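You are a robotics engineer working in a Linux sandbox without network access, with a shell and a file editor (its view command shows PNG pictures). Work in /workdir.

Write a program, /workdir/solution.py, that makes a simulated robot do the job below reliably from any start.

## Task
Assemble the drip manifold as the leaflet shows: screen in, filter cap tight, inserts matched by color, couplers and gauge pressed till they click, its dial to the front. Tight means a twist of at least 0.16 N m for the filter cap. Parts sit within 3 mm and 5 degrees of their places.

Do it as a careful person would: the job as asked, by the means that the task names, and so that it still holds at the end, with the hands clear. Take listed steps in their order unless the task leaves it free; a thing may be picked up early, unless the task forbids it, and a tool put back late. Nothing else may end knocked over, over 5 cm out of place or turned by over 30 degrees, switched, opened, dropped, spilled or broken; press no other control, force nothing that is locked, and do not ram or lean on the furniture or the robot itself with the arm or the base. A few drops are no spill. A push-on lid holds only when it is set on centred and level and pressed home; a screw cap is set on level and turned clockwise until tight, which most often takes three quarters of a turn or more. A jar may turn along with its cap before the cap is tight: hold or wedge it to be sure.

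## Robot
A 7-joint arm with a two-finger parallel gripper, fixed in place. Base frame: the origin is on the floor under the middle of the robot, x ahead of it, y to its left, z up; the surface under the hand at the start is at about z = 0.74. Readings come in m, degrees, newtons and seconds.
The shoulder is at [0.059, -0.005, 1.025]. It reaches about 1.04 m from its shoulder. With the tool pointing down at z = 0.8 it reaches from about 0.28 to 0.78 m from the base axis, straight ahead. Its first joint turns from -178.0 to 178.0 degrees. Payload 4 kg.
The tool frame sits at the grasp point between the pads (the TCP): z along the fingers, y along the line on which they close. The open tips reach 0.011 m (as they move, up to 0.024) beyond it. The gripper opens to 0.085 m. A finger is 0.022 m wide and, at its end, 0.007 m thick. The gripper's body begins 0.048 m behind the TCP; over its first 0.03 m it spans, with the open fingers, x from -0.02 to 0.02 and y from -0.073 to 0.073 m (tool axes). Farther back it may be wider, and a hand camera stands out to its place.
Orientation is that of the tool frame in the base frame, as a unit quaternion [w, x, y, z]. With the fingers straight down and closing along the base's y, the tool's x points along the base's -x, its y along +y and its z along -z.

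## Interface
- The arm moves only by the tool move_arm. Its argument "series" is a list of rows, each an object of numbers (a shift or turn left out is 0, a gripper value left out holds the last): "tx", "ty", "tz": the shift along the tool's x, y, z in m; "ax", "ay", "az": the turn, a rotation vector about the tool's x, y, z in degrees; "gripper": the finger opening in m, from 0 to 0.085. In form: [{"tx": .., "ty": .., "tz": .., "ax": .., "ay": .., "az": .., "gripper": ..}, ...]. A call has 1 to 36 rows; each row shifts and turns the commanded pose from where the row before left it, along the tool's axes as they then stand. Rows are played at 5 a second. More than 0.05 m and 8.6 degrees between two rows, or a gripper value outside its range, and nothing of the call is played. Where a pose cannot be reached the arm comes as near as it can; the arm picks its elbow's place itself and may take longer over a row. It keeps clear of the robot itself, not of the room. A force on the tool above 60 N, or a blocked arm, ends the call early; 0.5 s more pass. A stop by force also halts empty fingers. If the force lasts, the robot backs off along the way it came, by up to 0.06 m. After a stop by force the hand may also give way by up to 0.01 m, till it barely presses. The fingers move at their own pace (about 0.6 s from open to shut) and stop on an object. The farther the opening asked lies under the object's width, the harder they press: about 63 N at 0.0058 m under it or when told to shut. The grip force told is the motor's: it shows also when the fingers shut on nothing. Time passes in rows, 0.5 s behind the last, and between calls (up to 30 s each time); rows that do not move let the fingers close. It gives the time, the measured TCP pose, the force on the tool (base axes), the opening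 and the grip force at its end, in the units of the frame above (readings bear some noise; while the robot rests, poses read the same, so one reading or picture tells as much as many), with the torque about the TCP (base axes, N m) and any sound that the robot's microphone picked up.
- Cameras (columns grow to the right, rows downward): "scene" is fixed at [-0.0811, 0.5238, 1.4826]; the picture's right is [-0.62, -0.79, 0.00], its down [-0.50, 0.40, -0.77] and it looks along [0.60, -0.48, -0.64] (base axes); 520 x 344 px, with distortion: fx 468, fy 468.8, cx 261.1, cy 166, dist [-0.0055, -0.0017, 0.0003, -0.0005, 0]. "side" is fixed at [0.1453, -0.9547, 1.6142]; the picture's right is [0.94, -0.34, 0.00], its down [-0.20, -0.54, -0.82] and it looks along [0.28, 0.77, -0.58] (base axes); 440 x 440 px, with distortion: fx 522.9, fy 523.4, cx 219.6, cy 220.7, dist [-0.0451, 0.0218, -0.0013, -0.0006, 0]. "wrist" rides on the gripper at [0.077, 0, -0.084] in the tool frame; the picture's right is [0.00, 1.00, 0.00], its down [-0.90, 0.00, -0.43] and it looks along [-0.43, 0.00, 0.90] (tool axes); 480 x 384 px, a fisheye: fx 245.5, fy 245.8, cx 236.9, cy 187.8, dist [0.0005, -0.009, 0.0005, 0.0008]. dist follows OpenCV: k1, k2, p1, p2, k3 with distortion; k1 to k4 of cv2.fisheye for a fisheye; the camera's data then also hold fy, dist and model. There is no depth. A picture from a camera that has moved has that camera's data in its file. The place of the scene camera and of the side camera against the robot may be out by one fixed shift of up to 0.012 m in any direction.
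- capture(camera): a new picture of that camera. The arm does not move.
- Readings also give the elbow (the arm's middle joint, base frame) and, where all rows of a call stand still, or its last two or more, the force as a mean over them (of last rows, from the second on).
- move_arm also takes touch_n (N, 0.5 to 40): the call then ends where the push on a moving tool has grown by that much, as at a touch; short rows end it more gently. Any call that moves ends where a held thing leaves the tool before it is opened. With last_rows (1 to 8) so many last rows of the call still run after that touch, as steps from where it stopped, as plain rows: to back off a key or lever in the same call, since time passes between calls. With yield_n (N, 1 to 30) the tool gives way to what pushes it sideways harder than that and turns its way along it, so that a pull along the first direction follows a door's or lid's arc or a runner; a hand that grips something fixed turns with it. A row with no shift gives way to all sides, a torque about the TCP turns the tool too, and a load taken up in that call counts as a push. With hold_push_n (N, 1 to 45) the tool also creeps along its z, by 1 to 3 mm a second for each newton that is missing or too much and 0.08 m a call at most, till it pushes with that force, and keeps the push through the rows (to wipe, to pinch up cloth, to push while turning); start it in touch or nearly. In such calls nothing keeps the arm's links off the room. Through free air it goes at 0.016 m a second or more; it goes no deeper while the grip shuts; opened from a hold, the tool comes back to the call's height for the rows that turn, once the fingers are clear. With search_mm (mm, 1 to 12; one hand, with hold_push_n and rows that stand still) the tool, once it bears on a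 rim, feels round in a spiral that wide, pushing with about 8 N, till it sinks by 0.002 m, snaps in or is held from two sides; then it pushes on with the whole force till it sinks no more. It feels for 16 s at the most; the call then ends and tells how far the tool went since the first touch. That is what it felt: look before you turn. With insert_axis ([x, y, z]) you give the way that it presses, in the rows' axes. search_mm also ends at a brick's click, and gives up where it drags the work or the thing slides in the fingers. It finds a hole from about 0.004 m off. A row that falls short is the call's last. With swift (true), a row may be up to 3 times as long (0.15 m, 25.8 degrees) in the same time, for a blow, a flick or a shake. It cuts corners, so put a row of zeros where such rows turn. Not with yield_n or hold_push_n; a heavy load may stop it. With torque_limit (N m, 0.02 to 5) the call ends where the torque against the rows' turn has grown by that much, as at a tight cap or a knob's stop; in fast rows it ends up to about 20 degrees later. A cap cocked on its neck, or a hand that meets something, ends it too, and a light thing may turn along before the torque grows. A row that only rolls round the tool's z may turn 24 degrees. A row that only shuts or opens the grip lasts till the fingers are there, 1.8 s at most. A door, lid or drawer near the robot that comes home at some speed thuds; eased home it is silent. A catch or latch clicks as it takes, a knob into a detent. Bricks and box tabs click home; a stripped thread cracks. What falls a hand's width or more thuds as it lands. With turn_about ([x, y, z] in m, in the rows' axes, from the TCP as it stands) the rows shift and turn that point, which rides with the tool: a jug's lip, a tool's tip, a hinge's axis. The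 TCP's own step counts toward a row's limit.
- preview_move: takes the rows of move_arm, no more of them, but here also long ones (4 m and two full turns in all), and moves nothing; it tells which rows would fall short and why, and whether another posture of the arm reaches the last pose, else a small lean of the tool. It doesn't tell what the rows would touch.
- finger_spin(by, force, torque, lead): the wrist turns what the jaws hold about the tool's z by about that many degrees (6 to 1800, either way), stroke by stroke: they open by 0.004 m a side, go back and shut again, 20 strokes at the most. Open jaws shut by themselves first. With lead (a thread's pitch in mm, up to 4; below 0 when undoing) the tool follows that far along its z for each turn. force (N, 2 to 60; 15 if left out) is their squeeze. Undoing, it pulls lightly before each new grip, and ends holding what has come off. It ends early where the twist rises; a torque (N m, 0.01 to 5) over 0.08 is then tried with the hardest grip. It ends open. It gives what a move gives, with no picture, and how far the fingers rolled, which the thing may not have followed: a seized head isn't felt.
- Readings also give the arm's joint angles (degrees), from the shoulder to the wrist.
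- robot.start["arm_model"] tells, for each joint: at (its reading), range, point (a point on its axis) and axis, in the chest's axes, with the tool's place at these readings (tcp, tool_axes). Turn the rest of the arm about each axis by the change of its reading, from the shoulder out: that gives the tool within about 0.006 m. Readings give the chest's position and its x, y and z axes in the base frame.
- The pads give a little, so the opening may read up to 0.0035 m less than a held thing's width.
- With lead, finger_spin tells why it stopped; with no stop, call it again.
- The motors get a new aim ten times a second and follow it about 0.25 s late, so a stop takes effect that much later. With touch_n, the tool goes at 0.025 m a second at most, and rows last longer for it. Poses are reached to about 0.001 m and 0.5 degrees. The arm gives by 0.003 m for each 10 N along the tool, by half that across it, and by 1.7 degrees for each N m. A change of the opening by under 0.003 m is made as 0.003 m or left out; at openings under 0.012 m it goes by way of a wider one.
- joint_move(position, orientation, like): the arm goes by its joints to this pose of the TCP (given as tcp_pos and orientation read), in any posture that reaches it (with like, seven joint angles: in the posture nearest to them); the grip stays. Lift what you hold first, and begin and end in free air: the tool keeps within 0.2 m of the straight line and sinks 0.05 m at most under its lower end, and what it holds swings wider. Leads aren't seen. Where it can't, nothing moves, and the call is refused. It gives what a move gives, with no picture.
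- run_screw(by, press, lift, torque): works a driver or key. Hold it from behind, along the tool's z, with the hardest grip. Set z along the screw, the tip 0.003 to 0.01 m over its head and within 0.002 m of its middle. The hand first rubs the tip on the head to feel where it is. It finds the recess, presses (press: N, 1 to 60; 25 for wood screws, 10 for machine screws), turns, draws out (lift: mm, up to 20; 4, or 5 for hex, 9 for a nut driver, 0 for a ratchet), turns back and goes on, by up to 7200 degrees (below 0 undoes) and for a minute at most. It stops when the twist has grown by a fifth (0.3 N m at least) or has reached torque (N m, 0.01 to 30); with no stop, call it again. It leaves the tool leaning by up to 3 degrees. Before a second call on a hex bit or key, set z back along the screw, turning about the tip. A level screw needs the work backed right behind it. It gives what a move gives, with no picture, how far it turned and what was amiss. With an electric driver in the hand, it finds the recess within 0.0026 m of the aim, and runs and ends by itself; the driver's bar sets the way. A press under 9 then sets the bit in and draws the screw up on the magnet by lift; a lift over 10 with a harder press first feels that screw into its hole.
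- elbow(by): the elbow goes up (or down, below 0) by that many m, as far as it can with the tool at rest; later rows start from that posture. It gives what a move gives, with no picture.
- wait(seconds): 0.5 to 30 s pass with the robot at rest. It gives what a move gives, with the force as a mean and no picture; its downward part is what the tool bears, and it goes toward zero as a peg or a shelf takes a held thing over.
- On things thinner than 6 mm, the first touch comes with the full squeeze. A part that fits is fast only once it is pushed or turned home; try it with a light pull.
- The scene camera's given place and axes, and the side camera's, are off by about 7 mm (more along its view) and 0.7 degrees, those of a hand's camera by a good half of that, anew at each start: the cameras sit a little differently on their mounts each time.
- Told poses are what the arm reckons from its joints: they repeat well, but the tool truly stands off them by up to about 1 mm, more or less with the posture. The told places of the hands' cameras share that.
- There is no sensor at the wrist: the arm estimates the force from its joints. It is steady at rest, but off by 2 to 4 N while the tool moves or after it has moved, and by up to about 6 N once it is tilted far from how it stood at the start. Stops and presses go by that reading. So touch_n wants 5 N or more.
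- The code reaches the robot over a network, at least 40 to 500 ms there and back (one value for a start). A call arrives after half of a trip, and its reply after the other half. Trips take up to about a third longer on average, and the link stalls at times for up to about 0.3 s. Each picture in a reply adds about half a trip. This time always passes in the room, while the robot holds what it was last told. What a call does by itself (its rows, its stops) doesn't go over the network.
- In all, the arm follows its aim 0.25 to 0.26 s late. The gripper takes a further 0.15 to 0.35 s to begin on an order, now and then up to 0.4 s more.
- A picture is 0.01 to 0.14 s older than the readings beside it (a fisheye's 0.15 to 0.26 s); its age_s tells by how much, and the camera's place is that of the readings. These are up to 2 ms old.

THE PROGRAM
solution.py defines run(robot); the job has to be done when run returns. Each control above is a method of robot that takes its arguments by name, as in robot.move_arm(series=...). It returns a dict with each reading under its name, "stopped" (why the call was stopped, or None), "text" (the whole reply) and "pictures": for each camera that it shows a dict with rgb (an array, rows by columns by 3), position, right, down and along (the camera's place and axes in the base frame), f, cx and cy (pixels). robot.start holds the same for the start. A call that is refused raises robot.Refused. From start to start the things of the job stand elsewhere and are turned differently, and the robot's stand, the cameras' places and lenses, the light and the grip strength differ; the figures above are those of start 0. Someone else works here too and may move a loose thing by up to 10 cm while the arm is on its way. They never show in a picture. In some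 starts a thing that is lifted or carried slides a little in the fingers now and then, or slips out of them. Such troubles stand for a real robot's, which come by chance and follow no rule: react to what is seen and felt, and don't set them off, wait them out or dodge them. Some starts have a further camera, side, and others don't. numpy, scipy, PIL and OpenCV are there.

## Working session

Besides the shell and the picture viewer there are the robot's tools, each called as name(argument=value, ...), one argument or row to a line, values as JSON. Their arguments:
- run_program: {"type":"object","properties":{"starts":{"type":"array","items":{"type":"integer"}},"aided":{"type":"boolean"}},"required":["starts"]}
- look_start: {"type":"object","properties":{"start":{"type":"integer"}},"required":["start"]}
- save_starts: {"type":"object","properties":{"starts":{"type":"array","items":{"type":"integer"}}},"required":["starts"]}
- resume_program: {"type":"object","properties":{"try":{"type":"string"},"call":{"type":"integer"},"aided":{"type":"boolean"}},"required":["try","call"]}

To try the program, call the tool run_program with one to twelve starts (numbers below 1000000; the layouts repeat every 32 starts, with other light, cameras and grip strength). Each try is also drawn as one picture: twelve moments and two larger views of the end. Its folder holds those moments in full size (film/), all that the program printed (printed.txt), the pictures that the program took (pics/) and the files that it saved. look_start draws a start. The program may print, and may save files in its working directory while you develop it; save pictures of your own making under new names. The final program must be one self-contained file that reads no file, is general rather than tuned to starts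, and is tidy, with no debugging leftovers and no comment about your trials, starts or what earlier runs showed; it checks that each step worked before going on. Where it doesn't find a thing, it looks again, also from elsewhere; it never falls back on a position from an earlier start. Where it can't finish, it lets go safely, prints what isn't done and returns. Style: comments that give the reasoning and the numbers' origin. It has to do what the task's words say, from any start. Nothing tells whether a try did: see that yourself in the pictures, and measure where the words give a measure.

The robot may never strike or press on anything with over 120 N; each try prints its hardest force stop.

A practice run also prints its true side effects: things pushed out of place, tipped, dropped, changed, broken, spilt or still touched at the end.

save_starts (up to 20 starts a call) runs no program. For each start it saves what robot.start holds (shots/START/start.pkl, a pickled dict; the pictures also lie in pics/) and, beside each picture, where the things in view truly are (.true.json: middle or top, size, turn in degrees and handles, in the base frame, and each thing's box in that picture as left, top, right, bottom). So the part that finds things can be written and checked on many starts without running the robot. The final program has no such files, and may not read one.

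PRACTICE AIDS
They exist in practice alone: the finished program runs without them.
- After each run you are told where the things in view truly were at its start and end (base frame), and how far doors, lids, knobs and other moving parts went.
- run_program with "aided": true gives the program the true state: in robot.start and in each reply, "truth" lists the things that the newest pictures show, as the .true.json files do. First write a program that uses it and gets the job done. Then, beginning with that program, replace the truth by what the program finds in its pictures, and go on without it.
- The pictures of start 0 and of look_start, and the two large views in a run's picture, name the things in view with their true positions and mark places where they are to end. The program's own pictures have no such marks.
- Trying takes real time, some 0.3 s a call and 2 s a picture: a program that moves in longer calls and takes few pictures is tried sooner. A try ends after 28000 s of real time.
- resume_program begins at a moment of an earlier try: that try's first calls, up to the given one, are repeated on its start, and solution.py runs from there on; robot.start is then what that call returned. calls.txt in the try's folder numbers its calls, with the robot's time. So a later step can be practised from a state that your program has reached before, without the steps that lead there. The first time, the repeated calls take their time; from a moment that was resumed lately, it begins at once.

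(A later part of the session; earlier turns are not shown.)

View /workdir/view/a.png

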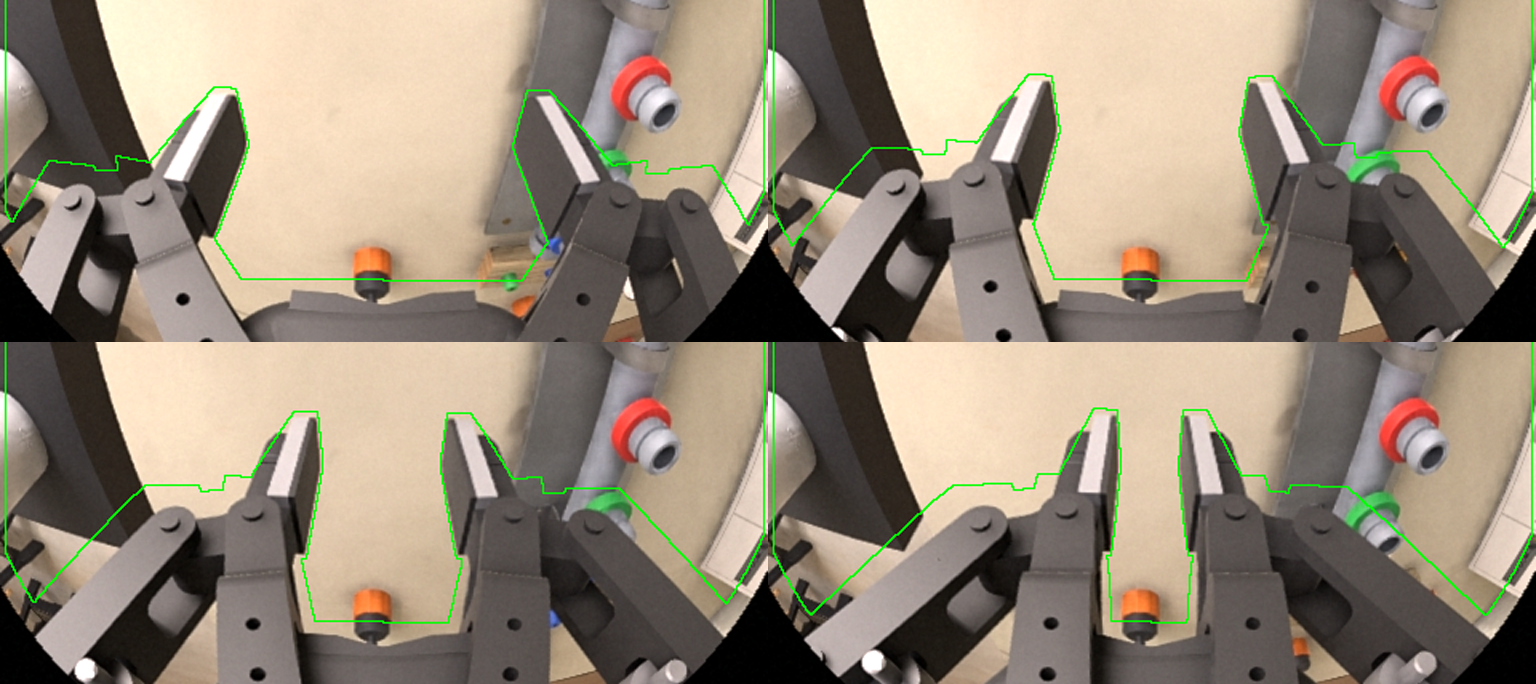

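```bash
cd /workdir; ls; ls runs; cat build.sh; cat src/a_arm.py
```

```text
ba.py
build.sh
dev.py
exp
geo_man.py
geo_parts.py
mont.py
pics
rect.py
runs
shots
show.py
solution.py
src
start0
t_rough.py
tools_truth.py
view
002_start1
004_start0
005_start0
006_start0
007_start0
008_start0
#!/bin/bash
cd /workdir
if [ -n "$1" ]; then cat src/a_arm.py exp/base.py exp/$1.py > solution.py; fi
import copy
import itertools
import math

import cv2
import numpy as np
from scipy.optimize import least_squares
from scipy.spatial.transform import Rotation

X, Y, UP = np.eye(3)
WRIST_TO_TCP = 0.31  # from the sixth joint's axis, by the arm's model


def turn(axis, degrees):
    return cv2.Rodrigues(np.asarray(axis, float) * math.radians(degrees))[0]


def rotvec(R):
    return Rotation.from_matrix(R).as_rotvec()


def unit(v):
    return np.asarray(v, float) / np.linalg.norm(v)


def heading(degrees):
    return np.array([math.cos(math.radians(degrees)), math.sin(math.radians(degrees)), 0.0])


def bearing(v):
    return math.degrees(math.atan2(v[1], v[0]))


def wrap(degrees):
    return (degrees + 180.0) % 360.0 - 180.0


def hand(side, lean=0.0):
    """Tool axes with the jaws closing level and the camera on the bearing `side`.

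    With a positive lean the wrist swings over to that bearing, so the camera comes down."""
    x = heading(side)
    return np.column_stack([x, np.cross(-UP, x), -UP]) @ turn(Y, -lean)


class Kinematics:
    """The arm as robot.start["arm_model"] describes it."""

    def __init__(self, start):
        model = start["arm_model"]
        chest, axes = np.array(start["chest position"]), np.array(start["chest axes"]).T
        self.at = np.array(model["at"])
        self.range = np.array(model["range"])
        self.points = chest + np.array(model["point"]) @ axes.T
        self.axes = np.array([unit(axes @ a) for a in model["axis"]])
        self.tcp = chest + axes @ model["tcp"]
        self.tool = axes @ np.array(model["tool_axes"]).T
        self.shoulder = np.array([*self.points[0, :2], self.points[1, 2]])
        # Upper arm plus forearm, less 3 %: the elbow stays bent by about 30 degrees.
        self.reach = 0.97 * sum(np.linalg.norm(self.points[j + 2] - self.points[j]) for j in (1, 3))

    def forward(self, q):
        """Tool position and axes, and each joint's point and axis."""
        R, t, points, axes = np.eye(3), np.zeros(3), [], []
        for point, axis, angle in zip(self.points, self.axes, q - self.at):
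            points.append(R @ point + t)
            axes.append(R @ axis)
            step = turn(axis, angle)
            R, t = R @ step, t + R @ (point - step @ point)
        return R @ self.tcp + t, R @ self.tool, np.array(points), np.array(axes)

    def solve(self, p, R, swivel):
        """Joint angles for a pose with the third joint (the elbow's swivel) at a given angle, or None."""
        wrist = p - WRIST_TO_TCP * R[:, 2] - self.shoulder
        if np.linalg.norm(wrist) > self.reach:
            return None
        q = np.array([bearing(wrist) + 0.6 * swivel, 35, swivel, 85, 0, 60, wrap(bearing(R[:, 0]) - bearing(wrist))])
        free = [0, 1, 3, 4, 5, 6]
        for _ in range(30):
            here, tool, points, axes = self.forward(q)
            error = np.r_[p - here, 0.3 * rotvec(R @ tool.T)]
            if np.linalg.norm(error) < 2e-4:
                return wrap(q)
            J = np.vstack([np.cross(axes, here - points).T, 0.3 * axes.T])[:, free]
            step = np.degrees(np.linalg.solve(J.T @ J + 1e-4 * np.eye(6), J.T @ error))
            q[free] += step * min(1.0, 25.0 / np.abs(step).max())
        return None

    def posture(self, p, R, swivels=(0.0, 40.0, -40.0)):
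        """Joint angles with room to spare, elbow up if possible, or None.

        Swivelling the elbow helps the last joint when the camera faces the robot. A wrist that is
        nearly straight (sixth joint under 15 degrees) can't follow straight lines."""
        for swivel in swivels:
            q = self.solve(p, R, swivel)
            if q is None:
                return None
            room = np.minimum(q - self.range[:, 0], self.range[:, 1] - q)
            if room.min() > 5 and room[6] > 10 and q[5] > 15 and abs(q[4]) < 110:
                return q
        return None
```

```bash
cd /workdir; cat src/b_cam.py; cat src/c_fit.py
```

```text
# The hand camera's told place in the tool frame (columns: right, down, along).
MOUNT_AT = np.array([0.0769, 0.0, -0.0844])
MOUNT_AXES = np.column_stack([[0.0, 1.0, 0.0], unit([-0.9026, 0.0, -0.4304]), unit([-0.4304, 0.0, 0.9026])])

# What a pixel can look like, and the hues (degrees, in log colour against the table) of the coloured looks.
PLAIN, DARK, LIGHT, RED, ORANGE, YELLOW, GREEN, BLUE = range(8)
HUES = {RED: (-30, 42), ORANGE: (42, 69), YELLOW: (69, 105), GREEN: (150, 205), BLUE: (220, 285)}


class View:
    """One picture and its camera. `mount` (shift, rotation vector) corrects a hand camera's told place."""

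    def __init__(self, picture, mount=None):
        self.rgb = picture["rgb"].astype(np.float32)
        self.opponent = self.rgb @ OPPONENT.T
        self.free = np.zeros(self.rgb.shape[:2], bool)
        self.free[3:-3, 3:-3] = True
        self.f = np.array([picture["f"], picture.get("fy", picture["f"])])
        self.centre = np.array([picture["cx"], picture["cy"]])
        self.dist = np.array(picture.get("dist", np.zeros(5)), float)
        self.fisheye = picture.get("model") == "fisheye"
        if self.fisheye:  # its image circle ends 62 degrees off the axis
            rows, columns = np.indices(self.free.shape)
            self.free &= np.hypot(columns - self.centre[0], rows - self.centre[1]) < 1.06 * self.f[0]
        told = np.column_stack([picture["right"], picture["down"], picture["along"]])
        self.axes = Rotation.from_matrix(told).as_matrix()
        self.eye = np.array(picture["position"], float)
        self.tool = self.axes @ MOUNT_AXES.T
        self.tcp = self.eye - self.tool @ MOUNT_AT
        if mount is not None:
            self.remount(mount)
        self.looks = self.classify()

    def remount(self, mount):
        self.eye = self.tcp + self.tool @ (MOUNT_AT + mount[:3])
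        self.axes = self.tool @ cv2.Rodrigues(np.array(mount[3:], float))[0] @ MOUNT_AXES

    def project(self, points):
        c = (np.asarray(points, float) - self.eye) @ self.axes
        k = self.dist
        if self.fisheye:
            across = np.maximum(np.hypot(c[..., 0], c[..., 1]), 1e-9)
            t = np.arctan2(across, c[..., 2])
            s = np.minimum(t * t, 2.5)
            xy = c[..., :2] * (t * (1 + s * (k[0] + s * (k[1] + s * (k[2] + s * k[3])))) / across)[..., None]
        else:
            depth = np.maximum(c[..., 2], 1e-3)
            x, y = c[..., 0] / depth, c[..., 1] / depth
            s = np.minimum(x * x + y * y, 1.5)
            gain = 1 + s * (k[0] + s * (k[1] + s * k[4]))
            xy = np.stack([x * gain + 2 * k[2] * x * y + k[3] * (s + 2 * x * x),
                           y * gain + 2 * k[3] * x * y + k[2] * (s + 2 * y * y)], -1)
        return xy * self.f + self.centre

    def rays(self, pixels):
        xy = (np.asarray(pixels, float) - self.centre) / self.f
        seen = np.maximum(np.linalg.norm(xy, axis=-1), 1e-9)
        k, t = self.dist, seen
        for _ in range(6):
            s = t * t
            higher = k[2] + s * k[3] if self.fisheye else k[4]
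            t = seen / (1 + s * (k[0] + s * (k[1] + s * higher)))
        t = t if self.fisheye else np.arctan(t)
        c = np.concatenate([xy * (np.sin(t) / seen)[..., None], np.cos(t)[..., None]], -1)
        return c @ self.axes.T

    def on_level(self, pixels, z):
        """Where the rays through these pixels meet the level plane at height z."""
        d = self.rays(pixels)
        return self.eye + d * ((z - self.eye[2]) / np.minimum(d[..., 2], -1e-3))[..., None]

    def shows(self, pixels):
        """Which of these pixels lie in the picture and are not covered by the hand."""
        return self.at(self.free, pixels)

    def classify(self):
        """Each pixel's look, judged against the table so that exposure and colour cast drop out."""
        smooth = cv2.GaussianBlur(self.rgb, (0, 0), 0.7)
        rows, columns = smooth.shape[:2]
        grid = np.stack(np.meshgrid(np.arange(0, columns, 4), np.arange(0, rows, 4)), -1)
        colours = smooth[::4, ::4][self.rays(grid)[..., 2] < -0.45]
        # The table fills most of a downward view, and is brighter than the hand and the parts.
        brightness = colours.sum(1)
        low, high = np.percentile(brightness, [50, 85])
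        table = np.median(colours[(brightness >= low) & (brightness <= high)], 0)
        r, g, b = np.moveaxis(np.log((smooth + 8) / (table + 8)), -1, 0)
        self.shade, self.warmth = (r + g + b) / 3, (r + g) / 2 - b
        self.table_level = float(table.mean())
        looks = np.full((rows, columns), PLAIN)
        looks[self.shade < -0.55] = DARK
        looks[(self.shade > -0.1) & (self.warmth < -0.06)] = LIGHT
        hue, strong = np.degrees(np.arctan2(self.warmth, r - g)), np.hypot(self.warmth, r - g) > 0.5
        for look, (first, last) in HUES.items():
            looks[strong & ((hue - first) % 360 < last - first)] = look
        return looks

    def cover(self, hulls, margin=2):
        """Marks the pixels behind these convex sets of points as hidden."""
        hidden = np.zeros(self.free.shape, np.uint8)
        for points in hulls:
            cv2.fillConvexPoly(hidden, cv2.convexHull(np.round(self.project(points)).astype(np.int32)), 1)
        self.free = self.free & (cv2.dilate(hidden, np.ones((2 * margin + 1,) * 2, np.uint8)) == 0)

    def at(self, image, pixels):
        u, v = np.moveaxis(np.round(pixels).astype(int), -1, 0)
        return image[np.clip(v, 0, image.shape[0] - 1), np.clip(u, 0, image.shape[1] - 1)]

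    def blobs(self, look):
        """Centre and area (px) of each patch with this look."""
        _, _, stats, centres = cv2.connectedComponentsWithStats(((self.looks == look) & self.free).astype(np.uint8))
        return [(centre, area) for centre, area in zip(centres[1:], stats[1:, cv2.CC_STAT_AREA]) if area >= 6]


# Each surface's typical colour (RGB, with the table at "ground") and the looks that it may have.
UNCOLOURED = (PLAIN, DARK, LIGHT)
PAINTS = dict(
    ground=((140, 130, 112), UNCOLOURED), wood=((120, 95, 65), UNCOLOURED), plate=((92, 90, 88), UNCOLOURED),
    grey=((115, 112, 115), UNCOLOURED), mesh=((125, 120, 120), UNCOLOURED), screw=((88, 68, 40), UNCOLOURED),
    white=((205, 195, 190), (LIGHT, PLAIN)), black=((45, 43, 43), (DARK,)), hole=((35, 33, 33), (DARK,)),
    yellow=((205, 160, 25), (YELLOW,)), yellow_foot=((170, 130, 30), (YELLOW,)), orange=((150, 68, 25), (ORANGE,)),
    brass=((135, 90, 18), (YELLOW,)), brass_hole=((60, 35, 5), (YELLOW, DARK)),
    red=((160, 42, 38), (RED,)), green=((35, 125, 50), (GREEN,)), blue=((45, 75, 165), (BLUE,)))
PAINT = {name: i for i, name in enumerate(PAINTS)}
PAINT_LOOKS = np.array([[look in looks for look in range(8)] for _, looks in PAINTS.values()])
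# Brightness counts less, as shading changes it too; then red against green, and yellow against blue.
OPPONENT = np.array([[0.25, 0.25, 0.25], [0.71, -0.71, 0.0], [0.41, 0.41, -0.82]], np.float32)
PAINT_COLOURS = np.array([rgb for rgb, _ in PAINTS.values()], np.float32) @ OPPONENT.T


def frame_along(axis):
    """Axes whose z is `axis`; x is level where that decides anything."""
    z = unit(axis)
    x = unit(np.cross(UP, z)) if abs(z[2]) < 0.99 else unit(np.cross(Y, z))
    return np.column_stack([x, np.cross(z, x), z])


class Block:
    """An obstacle: a box (three half sizes) or a cylinder about its own z (radius and half length)."""

    def __init__(self, R, centre, half):
        self.R, self.centre, self.half = R, np.asarray(centre, float), np.asarray(half, float)

    def distance(self, points):
        q = np.abs((points - self.centre) @ self.R)
        if len(self.half) == 2:
            q = np.stack([np.hypot(q[..., 0], q[..., 1]), q[..., 2]], -1)
        return np.linalg.norm(np.maximum(q - self.half, 0), axis=-1) + np.minimum((q - self.half).max(-1), 0)


class Solid:
    """A turned shape. Its profile lists (radius, height, paint of the stretch that starts there) in mm."""

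    def __init__(self, profile, at=(0, 0, 0), axis=UP):
        self.r = np.array([p[0] for p in profile]) / 1000
        self.h = np.array([p[1] for p in profile]) / 1000
        self.paint = np.array([PAINT[p[2]] for p in profile[:-1]])
        self.at, self.axes = np.array(at) / 1000, frame_along(axis)

    def block(self, R, p):
        """The cylinder that encloses it, for a thing with the pose R, p."""
        middle = self.at + self.axes[:, 2] * (self.h.max() + self.h.min()) / 2
        return Block(R @ self.axes, p + R @ middle, [self.r.max(), np.ptp(self.h) / 2])

    def cast(self, eye, rays):
        """Distance to the first surface along each ray (inf for a miss), and that surface's paint."""
        o, d = (eye - self.at) @ self.axes, (rays @ self.axes)[:, None, :]
        r, h, dr, dh = self.r[:-1], self.h[:-1], np.diff(self.r), np.diff(self.h)
        flat = np.abs(dh) < 1e-6
        with np.errstate(all="ignore"):
            slope = dr / np.where(flat, 1.0, dh)
            base, grow = r + slope * (o[2] - h), slope * d[..., 2]
            a = d[..., 0] ** 2 + d[..., 1] ** 2 - grow ** 2
            b = o[0] * d[..., 0] + o[1] * d[..., 1] - base * grow
            root = np.sqrt(b * b - a * (o[0] ** 2 + o[1] ** 2 - base ** 2))
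            t = np.where(flat, (h - o[2]) / d[..., 2], np.stack([(-b - root) / a, (-b + root) / a]))
            radius = np.hypot(o[0] + t * d[..., 0], o[1] + t * d[..., 1])
            share = np.where(flat, (radius - r) / dr, (o[2] + t * d[..., 2] - h) / dh)
            t = np.where((share >= 0) & (share <= 1) & (t > 0), t, np.inf).min(0)
        return t.min(1), self.paint[t.argmin(1)]

    def lines(self, eye, spacing):
        """Points and tangents on all rims and on the lines where the sides turn away from the eye."""
        o = (eye - self.at) @ self.axes
        points, tangents = [], []
        for r, h in zip(self.r, self.h):
            a = np.linspace(0, 2 * math.pi, int(2 * math.pi * r / spacing), endpoint=False)
            points.append(np.column_stack([r * np.cos(a), r * np.sin(a), np.full_like(a, h)]))
            tangents.append(np.column_stack([-np.sin(a), np.cos(a), 0 * a]))
        for r, h, dr, dh in zip(self.r, self.h, np.diff(self.r), np.diff(self.h)):
            cosine = (r + dr / dh * (o[2] - h)) / math.hypot(o[0], o[1]) if abs(dh) > 1e-6 else 2.0
            count = int(math.hypot(dr, dh) / spacing)
            for sign in (-1, 1) if abs(cosine) < 1 and count else ():
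                a = math.atan2(o[1], o[0]) + sign * math.acos(cosine)
                out, share = np.array([math.cos(a), math.sin(a), 0.0]), (np.arange(count)[:, None] + 0.5) / count
                points.append((r + dr * share) * out + (h + dh * share) * UP)
                tangents.append(np.tile(unit(dr * out + dh * UP), (count, 1)))
        return np.vstack(points) @ self.axes.T + self.at, np.vstack(tangents) @ self.axes.T


class Shape:
    """A thing made of turned shapes, seen against a `ground` paint."""

    def __init__(self, solids, ground="ground"):
        self.solids, self.ground = solids, PAINT[ground]
        self.skin = np.vstack([s.lines(s.at + s.axes[:, 0], 0.005)[0] for s in solids])

    def cast(self, eye, rays):
        depth, paint = np.full(len(rays), np.inf), np.full(len(rays), self.ground)
        for solid in self.solids:
            t, p = solid.cast(eye, rays)
            depth, paint = np.minimum(t, depth), np.where(t < depth, p, paint)
        return depth, paint

    def paints(self, view, R, p, pixels):
        return self.cast((view.eye - p) @ R, view.rays(pixels) @ R)[1]

    def render(self, view, R, p):
        """The pixels that it covers (of a grid of about 28 by 28), their paints and the area of one grid cell."""
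        corners = view.project(self.skin @ R.T + p)
        low, high = corners.min(0), corners.max(0)
        step = max(0.7, math.sqrt(np.prod(high - low)) / 28)
        pixels = np.stack(np.meshgrid(*(np.arange(a + step / 2, b, step) for a, b in zip(low, high))), -1).reshape(-1, 2)
        paints = self.paints(view, R, p, pixels)
        return pixels[paints != self.ground], paints[paints != self.ground], step * step

    def match(self, view, R, p):
        """How well the picture's colours bear it out (0 to 1); 0 if less than two thirds of it is in view."""
        pixels, paints, _ = self.render(view, R, p)
        shown = view.shows(pixels)
        if shown.sum() <= 0.66 * len(shown):
            return 0.0
        pixels, paints = pixels[shown], paints[shown]
        right = PAINT_LOOKS[paints, view.at(view.looks, pixels)]
        # Every paint has to be right, a small one nearly as much as a large one.
        kinds, counts = np.unique(paints, return_counts=True)
        shares = [0.1 + 0.9 * right[paints == kind].mean() for kind in kinds]
        return float(np.exp(np.average(np.log(shares), weights=np.sqrt(counts))))

    def outline(self, view, R, p):
        """The visible borders between paints: points (own frame), pixels, normals and the step in colour."""
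        eye = (view.eye - p) @ R
        parts = [s.lines(eye, 2.0 * np.linalg.norm(eye - s.at) / view.f[0]) for s in self.solids]
        points, tangents = np.vstack([a for a, _ in parts]), np.vstack([b for _, b in parts])
        pixels = view.project(points @ R.T + p)
        along = view.project((points + 1e-4 * tangents) @ R.T + p) - pixels
        normals = along[:, ::-1] * [1, -1] / np.maximum(np.linalg.norm(along, axis=1), 1e-9)[:, None]
        distance = np.linalg.norm(points - eye, axis=1)
        keep = view.shows(pixels) & (self.cast(eye, (points - eye) / distance[:, None])[0] > distance - 5e-4)
        points, pixels, normals = points[keep], pixels[keep], normals[keep]
        # A border counts where the paints differ right at it and each lasts for 1.5 px, the width of the blur.
        far_in, near_in, near_out, far_out = (self.paints(view, R, p, pixels + k * normals) for k in (-1.5, -0.15, 0.15, 1.5))
        step = PAINT_COLOURS[far_out] - PAINT_COLOURS[far_in]
        keep = (far_in == near_in) & (far_out == near_out) & (np.linalg.norm(step, axis=1) > 15)
        return points[keep], pixels[keep], normals[keep], step[keep]


def sample(image, pixels):
    pixels = np.asarray(pixels, np.float32)
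    flat = pixels.reshape(-1, 1, 2) if pixels.ndim == 2 else pixels
    out = cv2.remap(image, flat[..., 0], flat[..., 1], cv2.INTER_CUBIC, borderMode=cv2.BORDER_REPLICATE)
    return out.reshape(pixels.shape[:-1] + image.shape[2:])


def find_edges(view, pixels, normals, step, reach):
    """Offset of the expected colour step along each normal (px), and its contrast as a share of the typical one."""
    if not len(pixels):
        return np.zeros(0), np.zeros(0)
    offsets = np.arange(-reach - 1.5, reach + 1.51, 0.5)
    size = np.linalg.norm(step, axis=1)
    colours = sample(view.opponent, pixels[:, None] + offsets[:, None] * normals[:, None])
    profile = np.einsum("nkc,nc->nk", colours, step / size[:, None] ** 2)
    # In the hand's shadow all steps are smaller: scale by the brighter side, against the typical table.
    profile *= np.clip(PAINT_COLOURS[0, 0] / np.maximum(colours[..., 0].max(1), 1.0), 0.7, 2.5)[:, None]
    rise, offsets = profile[:, 4:] - profile[:, :-4], offsets[2:-2]
    best = 1 + np.argmax(rise[:, 1:-1] * np.exp(-0.5 * (offsets[1:-1] / reach) ** 2), axis=1)
    before, peak, after = (rise[np.arange(len(rise)), best + k] for k in (-1, 0, 1))
    bend = np.minimum(before - 2 * peak + after, -1e-6)
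    between = 0.5 * (before - after) / bend
    return offsets[best] + 0.5 * np.clip(between, -1, 1), np.where(np.abs(between) <= 1, np.maximum(peak, 0), 0)


def fit_edges(sights, x, spread, reaches=(8, 5, 3, 2, 2)):
    """Least squares of outlines against the pictures' edges, starting at x and held to it within `spread`.

    sights(x) lists (shape, view, axes, position). Returns x and the share of the outlines that lies on an edge."""
    start, x, spread = np.array(x, float), np.array(x, float), np.array(spread, float)
    agree = 0.0
    for reach in reaches:
        found = []
        for shape, view, R, p in sights(x):
            points, pixels, normals, step = shape.outline(view, R, p)
            offset, contrast = find_edges(view, pixels, normals, step, reach)
            found.append((points, normals, pixels + offset[:, None] * normals, contrast))
        contrast = np.concatenate([f[3] for f in found])
        if len(contrast) < 8:
            return x, 0.0

        def misses(y):
            return np.concatenate([((view.project(points @ R.T + p) - edge) * normals).sum(1)
                                   for (_, view, R, p), (points, normals, edge, _) in zip(sights(y), found)])

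        miss = misses(x)
        J = np.column_stack([(misses(x + 0.01 * d) - miss) / 0.01 for d in np.diag(spread)])
        move, left = np.zeros(len(x)), miss
        for tolerance in (reach, reach / 2, reach / 4, reach / 4):
            weight = np.minimum(contrast / 0.4, 1) ** 2 / (1 + (left / tolerance) ** 2) ** 2
            move = -np.linalg.solve(J.T @ (J * weight[:, None]) + np.eye(len(x)), J.T @ (weight * miss) + (x - start) / spread)
            left = miss + J @ move
        x = x + move * spread
        agree = float(np.mean((np.abs(left) < 1.0) & (contrast > 0.12)))
    return x, agree
```

```bash
cd /workdir; cat src/d_things.py; cat src/e_see.py
```

```text
def cylinder(radius, low, high, paint):
    return [(0, low, paint), (radius, low, paint), (radius, high, paint), (0, high, paint)]


class Rest:
    """A way to lie: the tilt, the height of the part's middle (mm), what shows of it, and whether its turn matters."""

    def __init__(self, tilt, height, shape, turns=False):
        self.R, self.height, self.shape, self.turns = turn(X, tilt), height / 1000, shape, turns


class Kind:
    """A sort of part. Its frame has the origin at the foot and z toward the top. Sizes come in mm.

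    width: across the grip. hold: where on the axis the pads bear. key: the paint that it is spotted by.
    mouth, seat, home: the foot's height over the table where it meets its port, rests in it, and ends."""

    def __init__(self, name, solids, key, length, width, hold, mouth, seat, home):
        self.name, self.shape, self.key = name, Shape(solids), key
        self.length, self.width, self.hold = length / 1000, width / 1000, hold / 1000
        self.mouth, self.seat, self.home = mouth / 1000, seat / 1000, home / 1000
        self.rests = [Rest(0, length / 2, self.shape), Rest(-90, width / 2, self.shape, turns=True)]


# The profiles were measured in close-ups from several sides, the depths by touch.
SCREEN = Kind("filter screen", [Solid([
    (0, 0, "yellow_foot"), (11, 0, "yellow_foot"), (12.5, 2, "yellow_foot"), (12.5, 7.8, "yellow_foot"),
    (12.1, 7.8, "mesh"), (12.1, 61.2, "yellow"), (12.9, 61.2, "yellow"), (12.9, 67.4, "yellow"), (11, 70, "yellow"),
    (0, 70, "")])], key="yellow", length=70, width=26, hold=61, mouth=78, seat=32, home=32)
CAP = Kind("filter cap", [Solid([
    (0, 0, "black"), (24, 0, "black"), (24, 31, "black"), (22.8, 37, "black"), (20, 41.3, "black"), (14, 44, "black"),
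    (0, 44, "")])], key="black", length=44, width=48, hold=21, mouth=102, seat=72.8, home=64)
COUPLER = Kind("hose coupler", [Solid([
    (0, 8, "hole"), (12.5, 8, "hole"), (12.5, 0, "orange"), (16.9, 0, "orange"), (16.9, 22.2, "black"),
    (15.2, 22.2, "black"), (15.2, 37.4, "black"), (11.5, 42, "black"), (4.3, 43, "black"), (4.9, 47, "black"),
    (3.6, 56, "black"), (0, 56, "")])], key="orange", length=56, width=33.5, hold=20, mouth=92, seat=59.5, home=58)
# The gauge's dial faces its own -y, so that it sits on the manifold with the manifold's axes.
GAUGE_HEAD = Solid([(0, -10, "black"), (20.8, -10, "black"), (20.8, 10, "black"), (18.1, 10.1, "white"), (0, 10.1, "")],
                   at=(0, 0, 50.2), axis=-Y)
GAUGE_NUT = Solid([(6, 16, "brass"), (9.4, 16, "brass"), (9.4, 23, "brass"), (5, 23, "black"), (5, 30, "")])
GAUGE = Kind("pressure gauge", [GAUGE_HEAD, GAUGE_NUT, Solid(cylinder(6.3, 0, 16, "brass"))],
             key="black", length=71, width=42, hold=47, mouth=68, seat=53, home=52)
INSERTS = {colour: Kind(colour + " insert", [Solid([
    (0, 0, colour), (5.5, 0, colour), (6.9, 2, colour), (6.9, 29.8, colour), (5.5, 32, colour), (1.75, 32, "hole"),
    (0, 32, "")])], key=colour, length=32, width=14, hold=25, mouth=78, seat=60, home=60)
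    for colour in ("red", "green", "blue")}

for sort in (SCREEN, CAP):
    sort.rests.append(Rest(180, 500 * sort.length, sort.shape))
# The holder is 22 mm high; the gauge stands 6 mm over the table in it and the inserts 5 mm.
GAUGE.rests = [Rest(0, 6 + 35.5, Shape([GAUGE_HEAD, GAUGE_NUT], "wood"), turns=True),
               Rest(-90, 10, GAUGE.shape, turns=True), Rest(90, 10, GAUGE.shape, turns=True)]
for colour, sort in INSERTS.items():
    head = Solid([(6.9, 17, colour), (6.9, 29.8, colour), (5.5, 32, colour), (1.75, 32, "hole"), (0, 32, "")])
    sort.rests.insert(0, Rest(0, 5 + 16, Shape([head], "wood")))

# The manifold's frame: origin on the table under the plate's middle, x from the filter to the outlets, -y to the front.
FILTER_X, GAUGE_X, OUTLETS_X, COLLAR_HEIGHT = -125, -45, (30, 95, 160), 0.055


def manifold_solids(colours):
    solids = [
        Solid([(24, 10, "grey"), (24, 64, "grey"), (20, 64, "grey"), (20, 78, "grey"), (14.5, 78, "hole"),
               (14.5, 32, "hole"), (0, 32, "")], (FILTER_X, 0, 0)),
        Solid([(11.8, 38, "brass"), (11.8, 68, "brass"), (7, 68, "brass_hole"), (7, 48, "brass_hole"), (0, 48, "")],
              (GAUGE_X, 0, 0)),
        Solid([(12.5, -175, "grey"), (12.5, -140, "")], (0, 0, 32.5), X),
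        Solid([(12.5, -110, "grey"), (12.5, 195, "")], (0, 0, 32.5), X),
        Solid(cylinder(17, -199.7, -174, "brass"), (0, 0, 32.5), X)]
    for x, c in zip(OUTLETS_X, colours):
        solids.append(Solid([(0, 49, c), (17.9, 49, c), (17.9, 58, c), (12, 58, "grey"), (12, 75.8, "grey"),
                             (10.5, 77.3, "grey"), (7.2, 77.3, "hole"), (7.2, 60, "hole"), (0, 60, "")], (x, 0, 0)))
    return solids + [Solid([(3.5, 10.6, "screw"), (0, 10.6, "")], (x, y, 0)) for x in (-189.6, 189.6) for y in (-35, 35)]


def prism(outline, half_x, spacing=0.007):
    """Points throughout a four-cornered (y, z) outline in mm that is drawn out along x."""
    a, b, c, d = np.array(outline) / 1000
    x = np.array(half_x if np.ndim(half_x) else (-half_x, half_x)) / 1000
    counts = [2 + int(size / spacing) for size in (np.linalg.norm(b - a), np.linalg.norm(d - a), x[1] - x[0])]
    s, t, u = np.meshgrid(*(np.linspace(0, 1, n) for n in counts))
    surface = (s % 1 == 0) | (t % 1 == 0) | (u % 1 == 0)
    s, t, u = (w[surface][:, None] for w in (s, t, u))
    return np.hstack([x[0] + u * (x[1] - x[0]), (1 - t) * (a + s * (b - a)) + t * (d + s * (c - d))])


def fingertip(opening):
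    """How far the tips reach past the TCP: the fingers swing on 57.5 mm links (11 mm open, 24 mm shut)."""
    return math.sqrt(0.0575 ** 2 - (opening / 2 - 0.0057) ** 2) - 0.033


def fingers(opening):
    """Convex point sets (tool frame) for each finger's pad, knuckle and two links, and for the palm."""
    y, z = 500 * opening, 1000 * fingertip(opening)
    one = [prism([(y, z), (y + 7, z), (y + 13, z - 38), (y, z - 38)], 11, 0.005),
           prism([(y + 2, z - 37), (y + 31, z - 43), (y + 31, z - 57), (y + 2, z - 52)], 13.5),
           prism([(y + 1, z - 41), (y + 14, z - 41), (20, -81), (6, -75)], 19.5),
           prism([(y + 19, z - 45), (y + 32, z - 47), (69, -92), (55, -90)], 19.5)]
    return one + [points * [1, -1, 1] for points in one] + [prism([(-40, -64), (40, -64), (40, -90), (-40, -90)], 30, 0.01)]


# Behind the fingers, as the fixed cameras show it: the gripper's base and wrist, the hand camera,
# the housing above that camera, and a small box opposite.
HAND_BODY = np.vstack([
    prism([(-38, -88), (38, -88), (42, -330), (-42, -330)], 42, 0.016),
    prism([(-15, -74), (15, -74), (15, -112), (-15, -112)], (62, 104), 0.01),
    prism([(-48, -130), (48, -130), (48, -175), (-48, -175)], (40, 88), 0.014),
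    prism([(-22, -84), (22, -84), (22, -132), (-22, -132)], (-63, -40), 0.01)])


class Part:
    """A loose part as it rests: the place of its middle and its turn about the vertical."""

    def __init__(self, kind, rest, middle, yaw=0.0):
        self.kind, self.rest, self.middle, self.yaw, self.score = kind, rest, np.array(middle, float), yaw, 0.0
        self.R = turn(UP, yaw) @ rest.R
        self.p = self.middle - self.R[:, 2] * kind.length / 2

    def moved(self, dx, dy, dz=0.0, yaw=0.0):
        return Part(self.kind, self.rest, self.middle + [dx, dy, dz], self.yaw + yaw)

    def sight(self, view):
        return self.rest.shape, view, self.R, self.p

    def blocks(self):
        return [solid.block(self.R, self.p) for solid in self.kind.shape.solids]


class Manifold:
    """The manifold's pose, the order of its collars' colours and the parts that are on it."""

    def __init__(self, p, yaw, colours):
        self.p, self.yaw, self.colours = np.array(p, float), yaw, colours
        self.R = turn(UP, yaw)
        self.shape = Shape(manifold_solids(colours), "plate")

    def point(self, x, y, z):
        return self.p + self.R @ [x, y, z]

    def add(self, kind, x):
        for solid in kind.shape.solids:
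            placed = copy.copy(solid)
            placed.at = solid.at + [x / 1000, 0, kind.home]
            self.shape.solids.append(placed)

    def blocks(self):
        plate = Block(self.R, self.point(0, 0, 0.005), [0.21, 0.05, 0.006])
        return [plate] + [solid.block(self.R, self.p) for solid in self.shape.solids if solid.r.max() > 0.005]


def rough_manifold(view, table):
    """The manifold to about 2 cm from one picture: three collars in an evenly spaced row, brass at one end."""
    def places(look, height):
        found = [(view.on_level(centre, table + height), area) for centre, area in view.blobs(look)]
        # From 40 mm2, as half of a collar is hidden by its outlet, to a little over a whole collar.
        return [p for p, area in found if 4e-5 < area * (np.linalg.norm(p - view.eye) / view.f[0]) ** 2 < 1.6e-3]

    collars = {colour: places(PAINTS[colour][1][0], COLLAR_HEIGHT) for colour in INSERTS}
    brass, pitch = places(YELLOW, COLLAR_HEIGHT), (OUTLETS_X[1] - OUTLETS_X[0]) / 1000
    best, least = None, 0.03
    for colours in itertools.permutations(collars):
        for first, middle, last in itertools.product(*(collars[c] for c in colours)):
            along = unit(last - first + 1e-9)
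            port = middle + along * (GAUGE_X - OUTLETS_X[1]) / 1000
            miss = np.linalg.norm(middle - along * pitch - first) + np.linalg.norm(middle + along * pitch - last)
            miss += min((np.linalg.norm(p - port) for p in brass), default=1.0) / 2
            if miss < least:
                origin = (first + middle + last) / 3 - along * OUTLETS_X[1] / 1000 - COLLAR_HEIGHT * UP
                best, least = (origin, bearing(along), colours), miss
    return best and Manifold(*best)


def calibrate(manifold, views, mount, reaches):
    """Fits the manifold's pose and the hand camera's mount together. Returns both and the edges' agreement."""
    def sights(x):
        for view in views:
            view.remount(x[4:])
        return [(manifold.shape, view, turn(UP, x[3]), x[:3]) for view in views]

    # The mount is told to within about 4 mm and 0.4 degrees.
    spread = [0.01, 0.01, 0.005, 2.0] + [0.004] * 3 + [0.007] * 3
    x, agree = fit_edges(sights, np.r_[manifold.p, manifold.yaw, mount], spread, reaches)
    sights(x)
    return Manifold(x[:3], x[3], manifold.colours), x[4:], agree


def refine(part, views, reaches=(6, 4, 2, 2)):
    """The part's place fitted to these pictures; its score joins the match of colours and of edges."""
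    spread = [0.004, 0.004, 1e-5, 10.0 if part.rest.turns else 1e-3]
    x, agree = fit_edges(lambda x: [part.moved(*x).sight(view) for view in views], np.zeros(4), spread, reaches)
    part = part.moved(*x)
    part.score = agree * np.mean([part.rest.shape.match(view, part.R, part.p) for view in views])
    return part


def spot(kind, view, table, plausible):
    """Guesses for parts of this kind: each patch of its key colour, tried in every way that it can lie."""
    key, found = PAINT[kind.key], []
    for centre, area in view.blobs(PAINTS[kind.key][1][0]):
        ground = view.on_level(centre, table + kind.width / 2)
        # The patch covers between a tenth of the part's cross-section and a little more than its side.
        size = area * (np.linalg.norm(ground - view.eye) / view.f[0]) ** 2
        if not (plausible(ground) and 0.1 * kind.width ** 2 < size < 1.6 * kind.width * kind.length):
            continue
        for rest in kind.rests:
            guesses = []
            for yaw in range(0, 360, 20) if rest.turns else [0]:
                level = table + rest.height
                part = Part(kind, rest, view.on_level(centre, level), yaw)
                pixels, paints, cell = rest.shape.render(view, part.R, part.p)
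                pixels = pixels[paints == key]
                if 0.4 * area < len(pixels) * cell < 2.5 * area:
                    part = part.moved(*(part.middle - view.on_level(pixels.mean(0), level)))
                    guesses.append((rest.shape.match(view, part.R, part.p), part))
            match, part = max(guesses, key=lambda guess: guess[0], default=(0, None))
            if match > 0.55:
                found.append(refine(part, [view], (4, 2, 2)))
    return [part for part in found if part.score > 0.3]


def detect(kinds, views, table, plausible, taken):
    """The best supported parts, at most one for each entry of `kinds`, outside the `taken` blocks."""
    guesses = [part for kind in set(kinds) for view in views for part in spot(kind, view, table, plausible)]
    tried, candidates = [], []
    for guess in sorted(guesses, key=lambda part: -part.score):
        if any(guess.rest is other.rest and np.linalg.norm(guess.p - other.p) < 0.006 for other in tried):
            continue
        tried.append(guess)
        # Two pictures have to agree, which a print on the leaflet or a wrong way of lying can't bring about.
        showing = [view for view in views if view.shows(view.project(guess.middle))]
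        showing.sort(key=lambda view: -guess.rest.shape.match(view, guess.R, guess.p))
        if len(showing) >= min(2, len(views)):
            candidates.append(refine(guess, showing[:2], (3, 2, 2)))
    wanted, taken, found = list(kinds), list(taken), []
    # The usual way to stand wins a near tie, as a cap looks much the same either way up.
    for part in sorted(candidates, key=lambda part: -part.score - 0.08 * (part.rest is part.kind.rests[0])):
        if part.kind in wanted and part.score > 0.35 and all(b.distance(part.middle) > 0.003 for b in taken):
            wanted.remove(part.kind)
            taken += part.blocks()
            found.append(part)
    return found


def find_leaflet(views, manifold):
    """The leaflet as blocks: an A3 sheet that leans back by 27 degrees, sought behind the manifold."""
    width, height, lean = 0.42, 0.297, turn(X, -27)
    rim = np.array([(s * width / 2, 0, t * height, s, 0, 0) for s in (-1, 1) for t in np.linspace(0.05, 0.95, 10)]
                   + [(s * width / 2, 0, t * height, 0, 0, 2 * t - 1) for t in (0, 1) for s in np.linspace(-0.9, 0.9, 12)])
    inside, outside = ((rim[:, :3] + k * rim[:, 3:]) @ lean.T for k in (-0.008, 0.012))
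    papers = [cv2.GaussianBlur(np.clip(0.5 * view.shade - 3 * view.warmth, 0, 0.5), (0, 0), 1.5) for view in views]

    def contrast(poses):
        total = np.zeros(len(poses))
        R = np.array([manifold.R @ turn(UP, yaw) for yaw in poses[:, 2]])
        foot = manifold.p + poses[:, :2] @ manifold.R[:, :2].T
        for view, paper in zip(views, papers):
            a, b = (view.project(np.einsum("nij,kj->nki", R, points) + foot[:, None]) for points in (inside, outside))
            total += ((view.at(paper, a) - view.at(paper, b)) * (view.shows(a) & view.shows(b))).sum(1)
        best = np.argmax(total)
        return poses[best], R[best], foot[best]

    def grid(centre, halves, steps):
        return np.array(list(itertools.product(*(np.arange(c - h, c + h + s / 2, s) for c, h, s in zip(centre, halves, steps)))))

    rough = contrast(grid((0.05, 0.22, 0), (0.25, 0.15, 30), (0.0125, 0.0125, 3)))[0]
    _, R, foot = contrast(grid(rough, (0.015, 0.015, 3), (0.003, 0.003, 1)))
    # 10 mm are added all round for the error of this search; the prop behind the sheet is 0.19 m deep.
    sheet = Block(R @ lean, foot + R @ lean @ [0, 0, height / 2], [width / 2 + 0.01, 0.012, height / 2 + 0.01])
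    return [sheet, Block(R, foot + R @ [0, 0.13, 0.06], [width / 2 + 0.01, 0.07, 0.06])]


def find_hose(views, manifold):
    """The coil of hose as a block (0.33 m across, 0.085 m high): the ring that most pictures show as green."""
    steps = np.arange(-0.8, 0.8, 0.01)
    cells = np.stack([*np.meshgrid(steps, steps), np.full((len(steps),) * 2, 0.05)], -1) + manifold.p
    green = np.zeros(cells.shape[:2], np.float32)
    for view in views:
        pixels = view.project(cells)
        green += view.shows(pixels) & (view.at(view.looks, pixels) == GREEN)
    ring = np.abs(np.hypot(*np.mgrid[-17:18, -17:18]) - 14) < 2.5
    votes = cv2.filter2D(green, -1, (ring / ring.sum()).astype(np.float32), borderType=cv2.BORDER_CONSTANT)
    best = np.unravel_index(np.argmax(votes), votes.shape)
    return [Block(np.eye(3), cells[best] - 0.007 * UP, [0.175, 0.045])] if votes[best] > 0.3 else []
```

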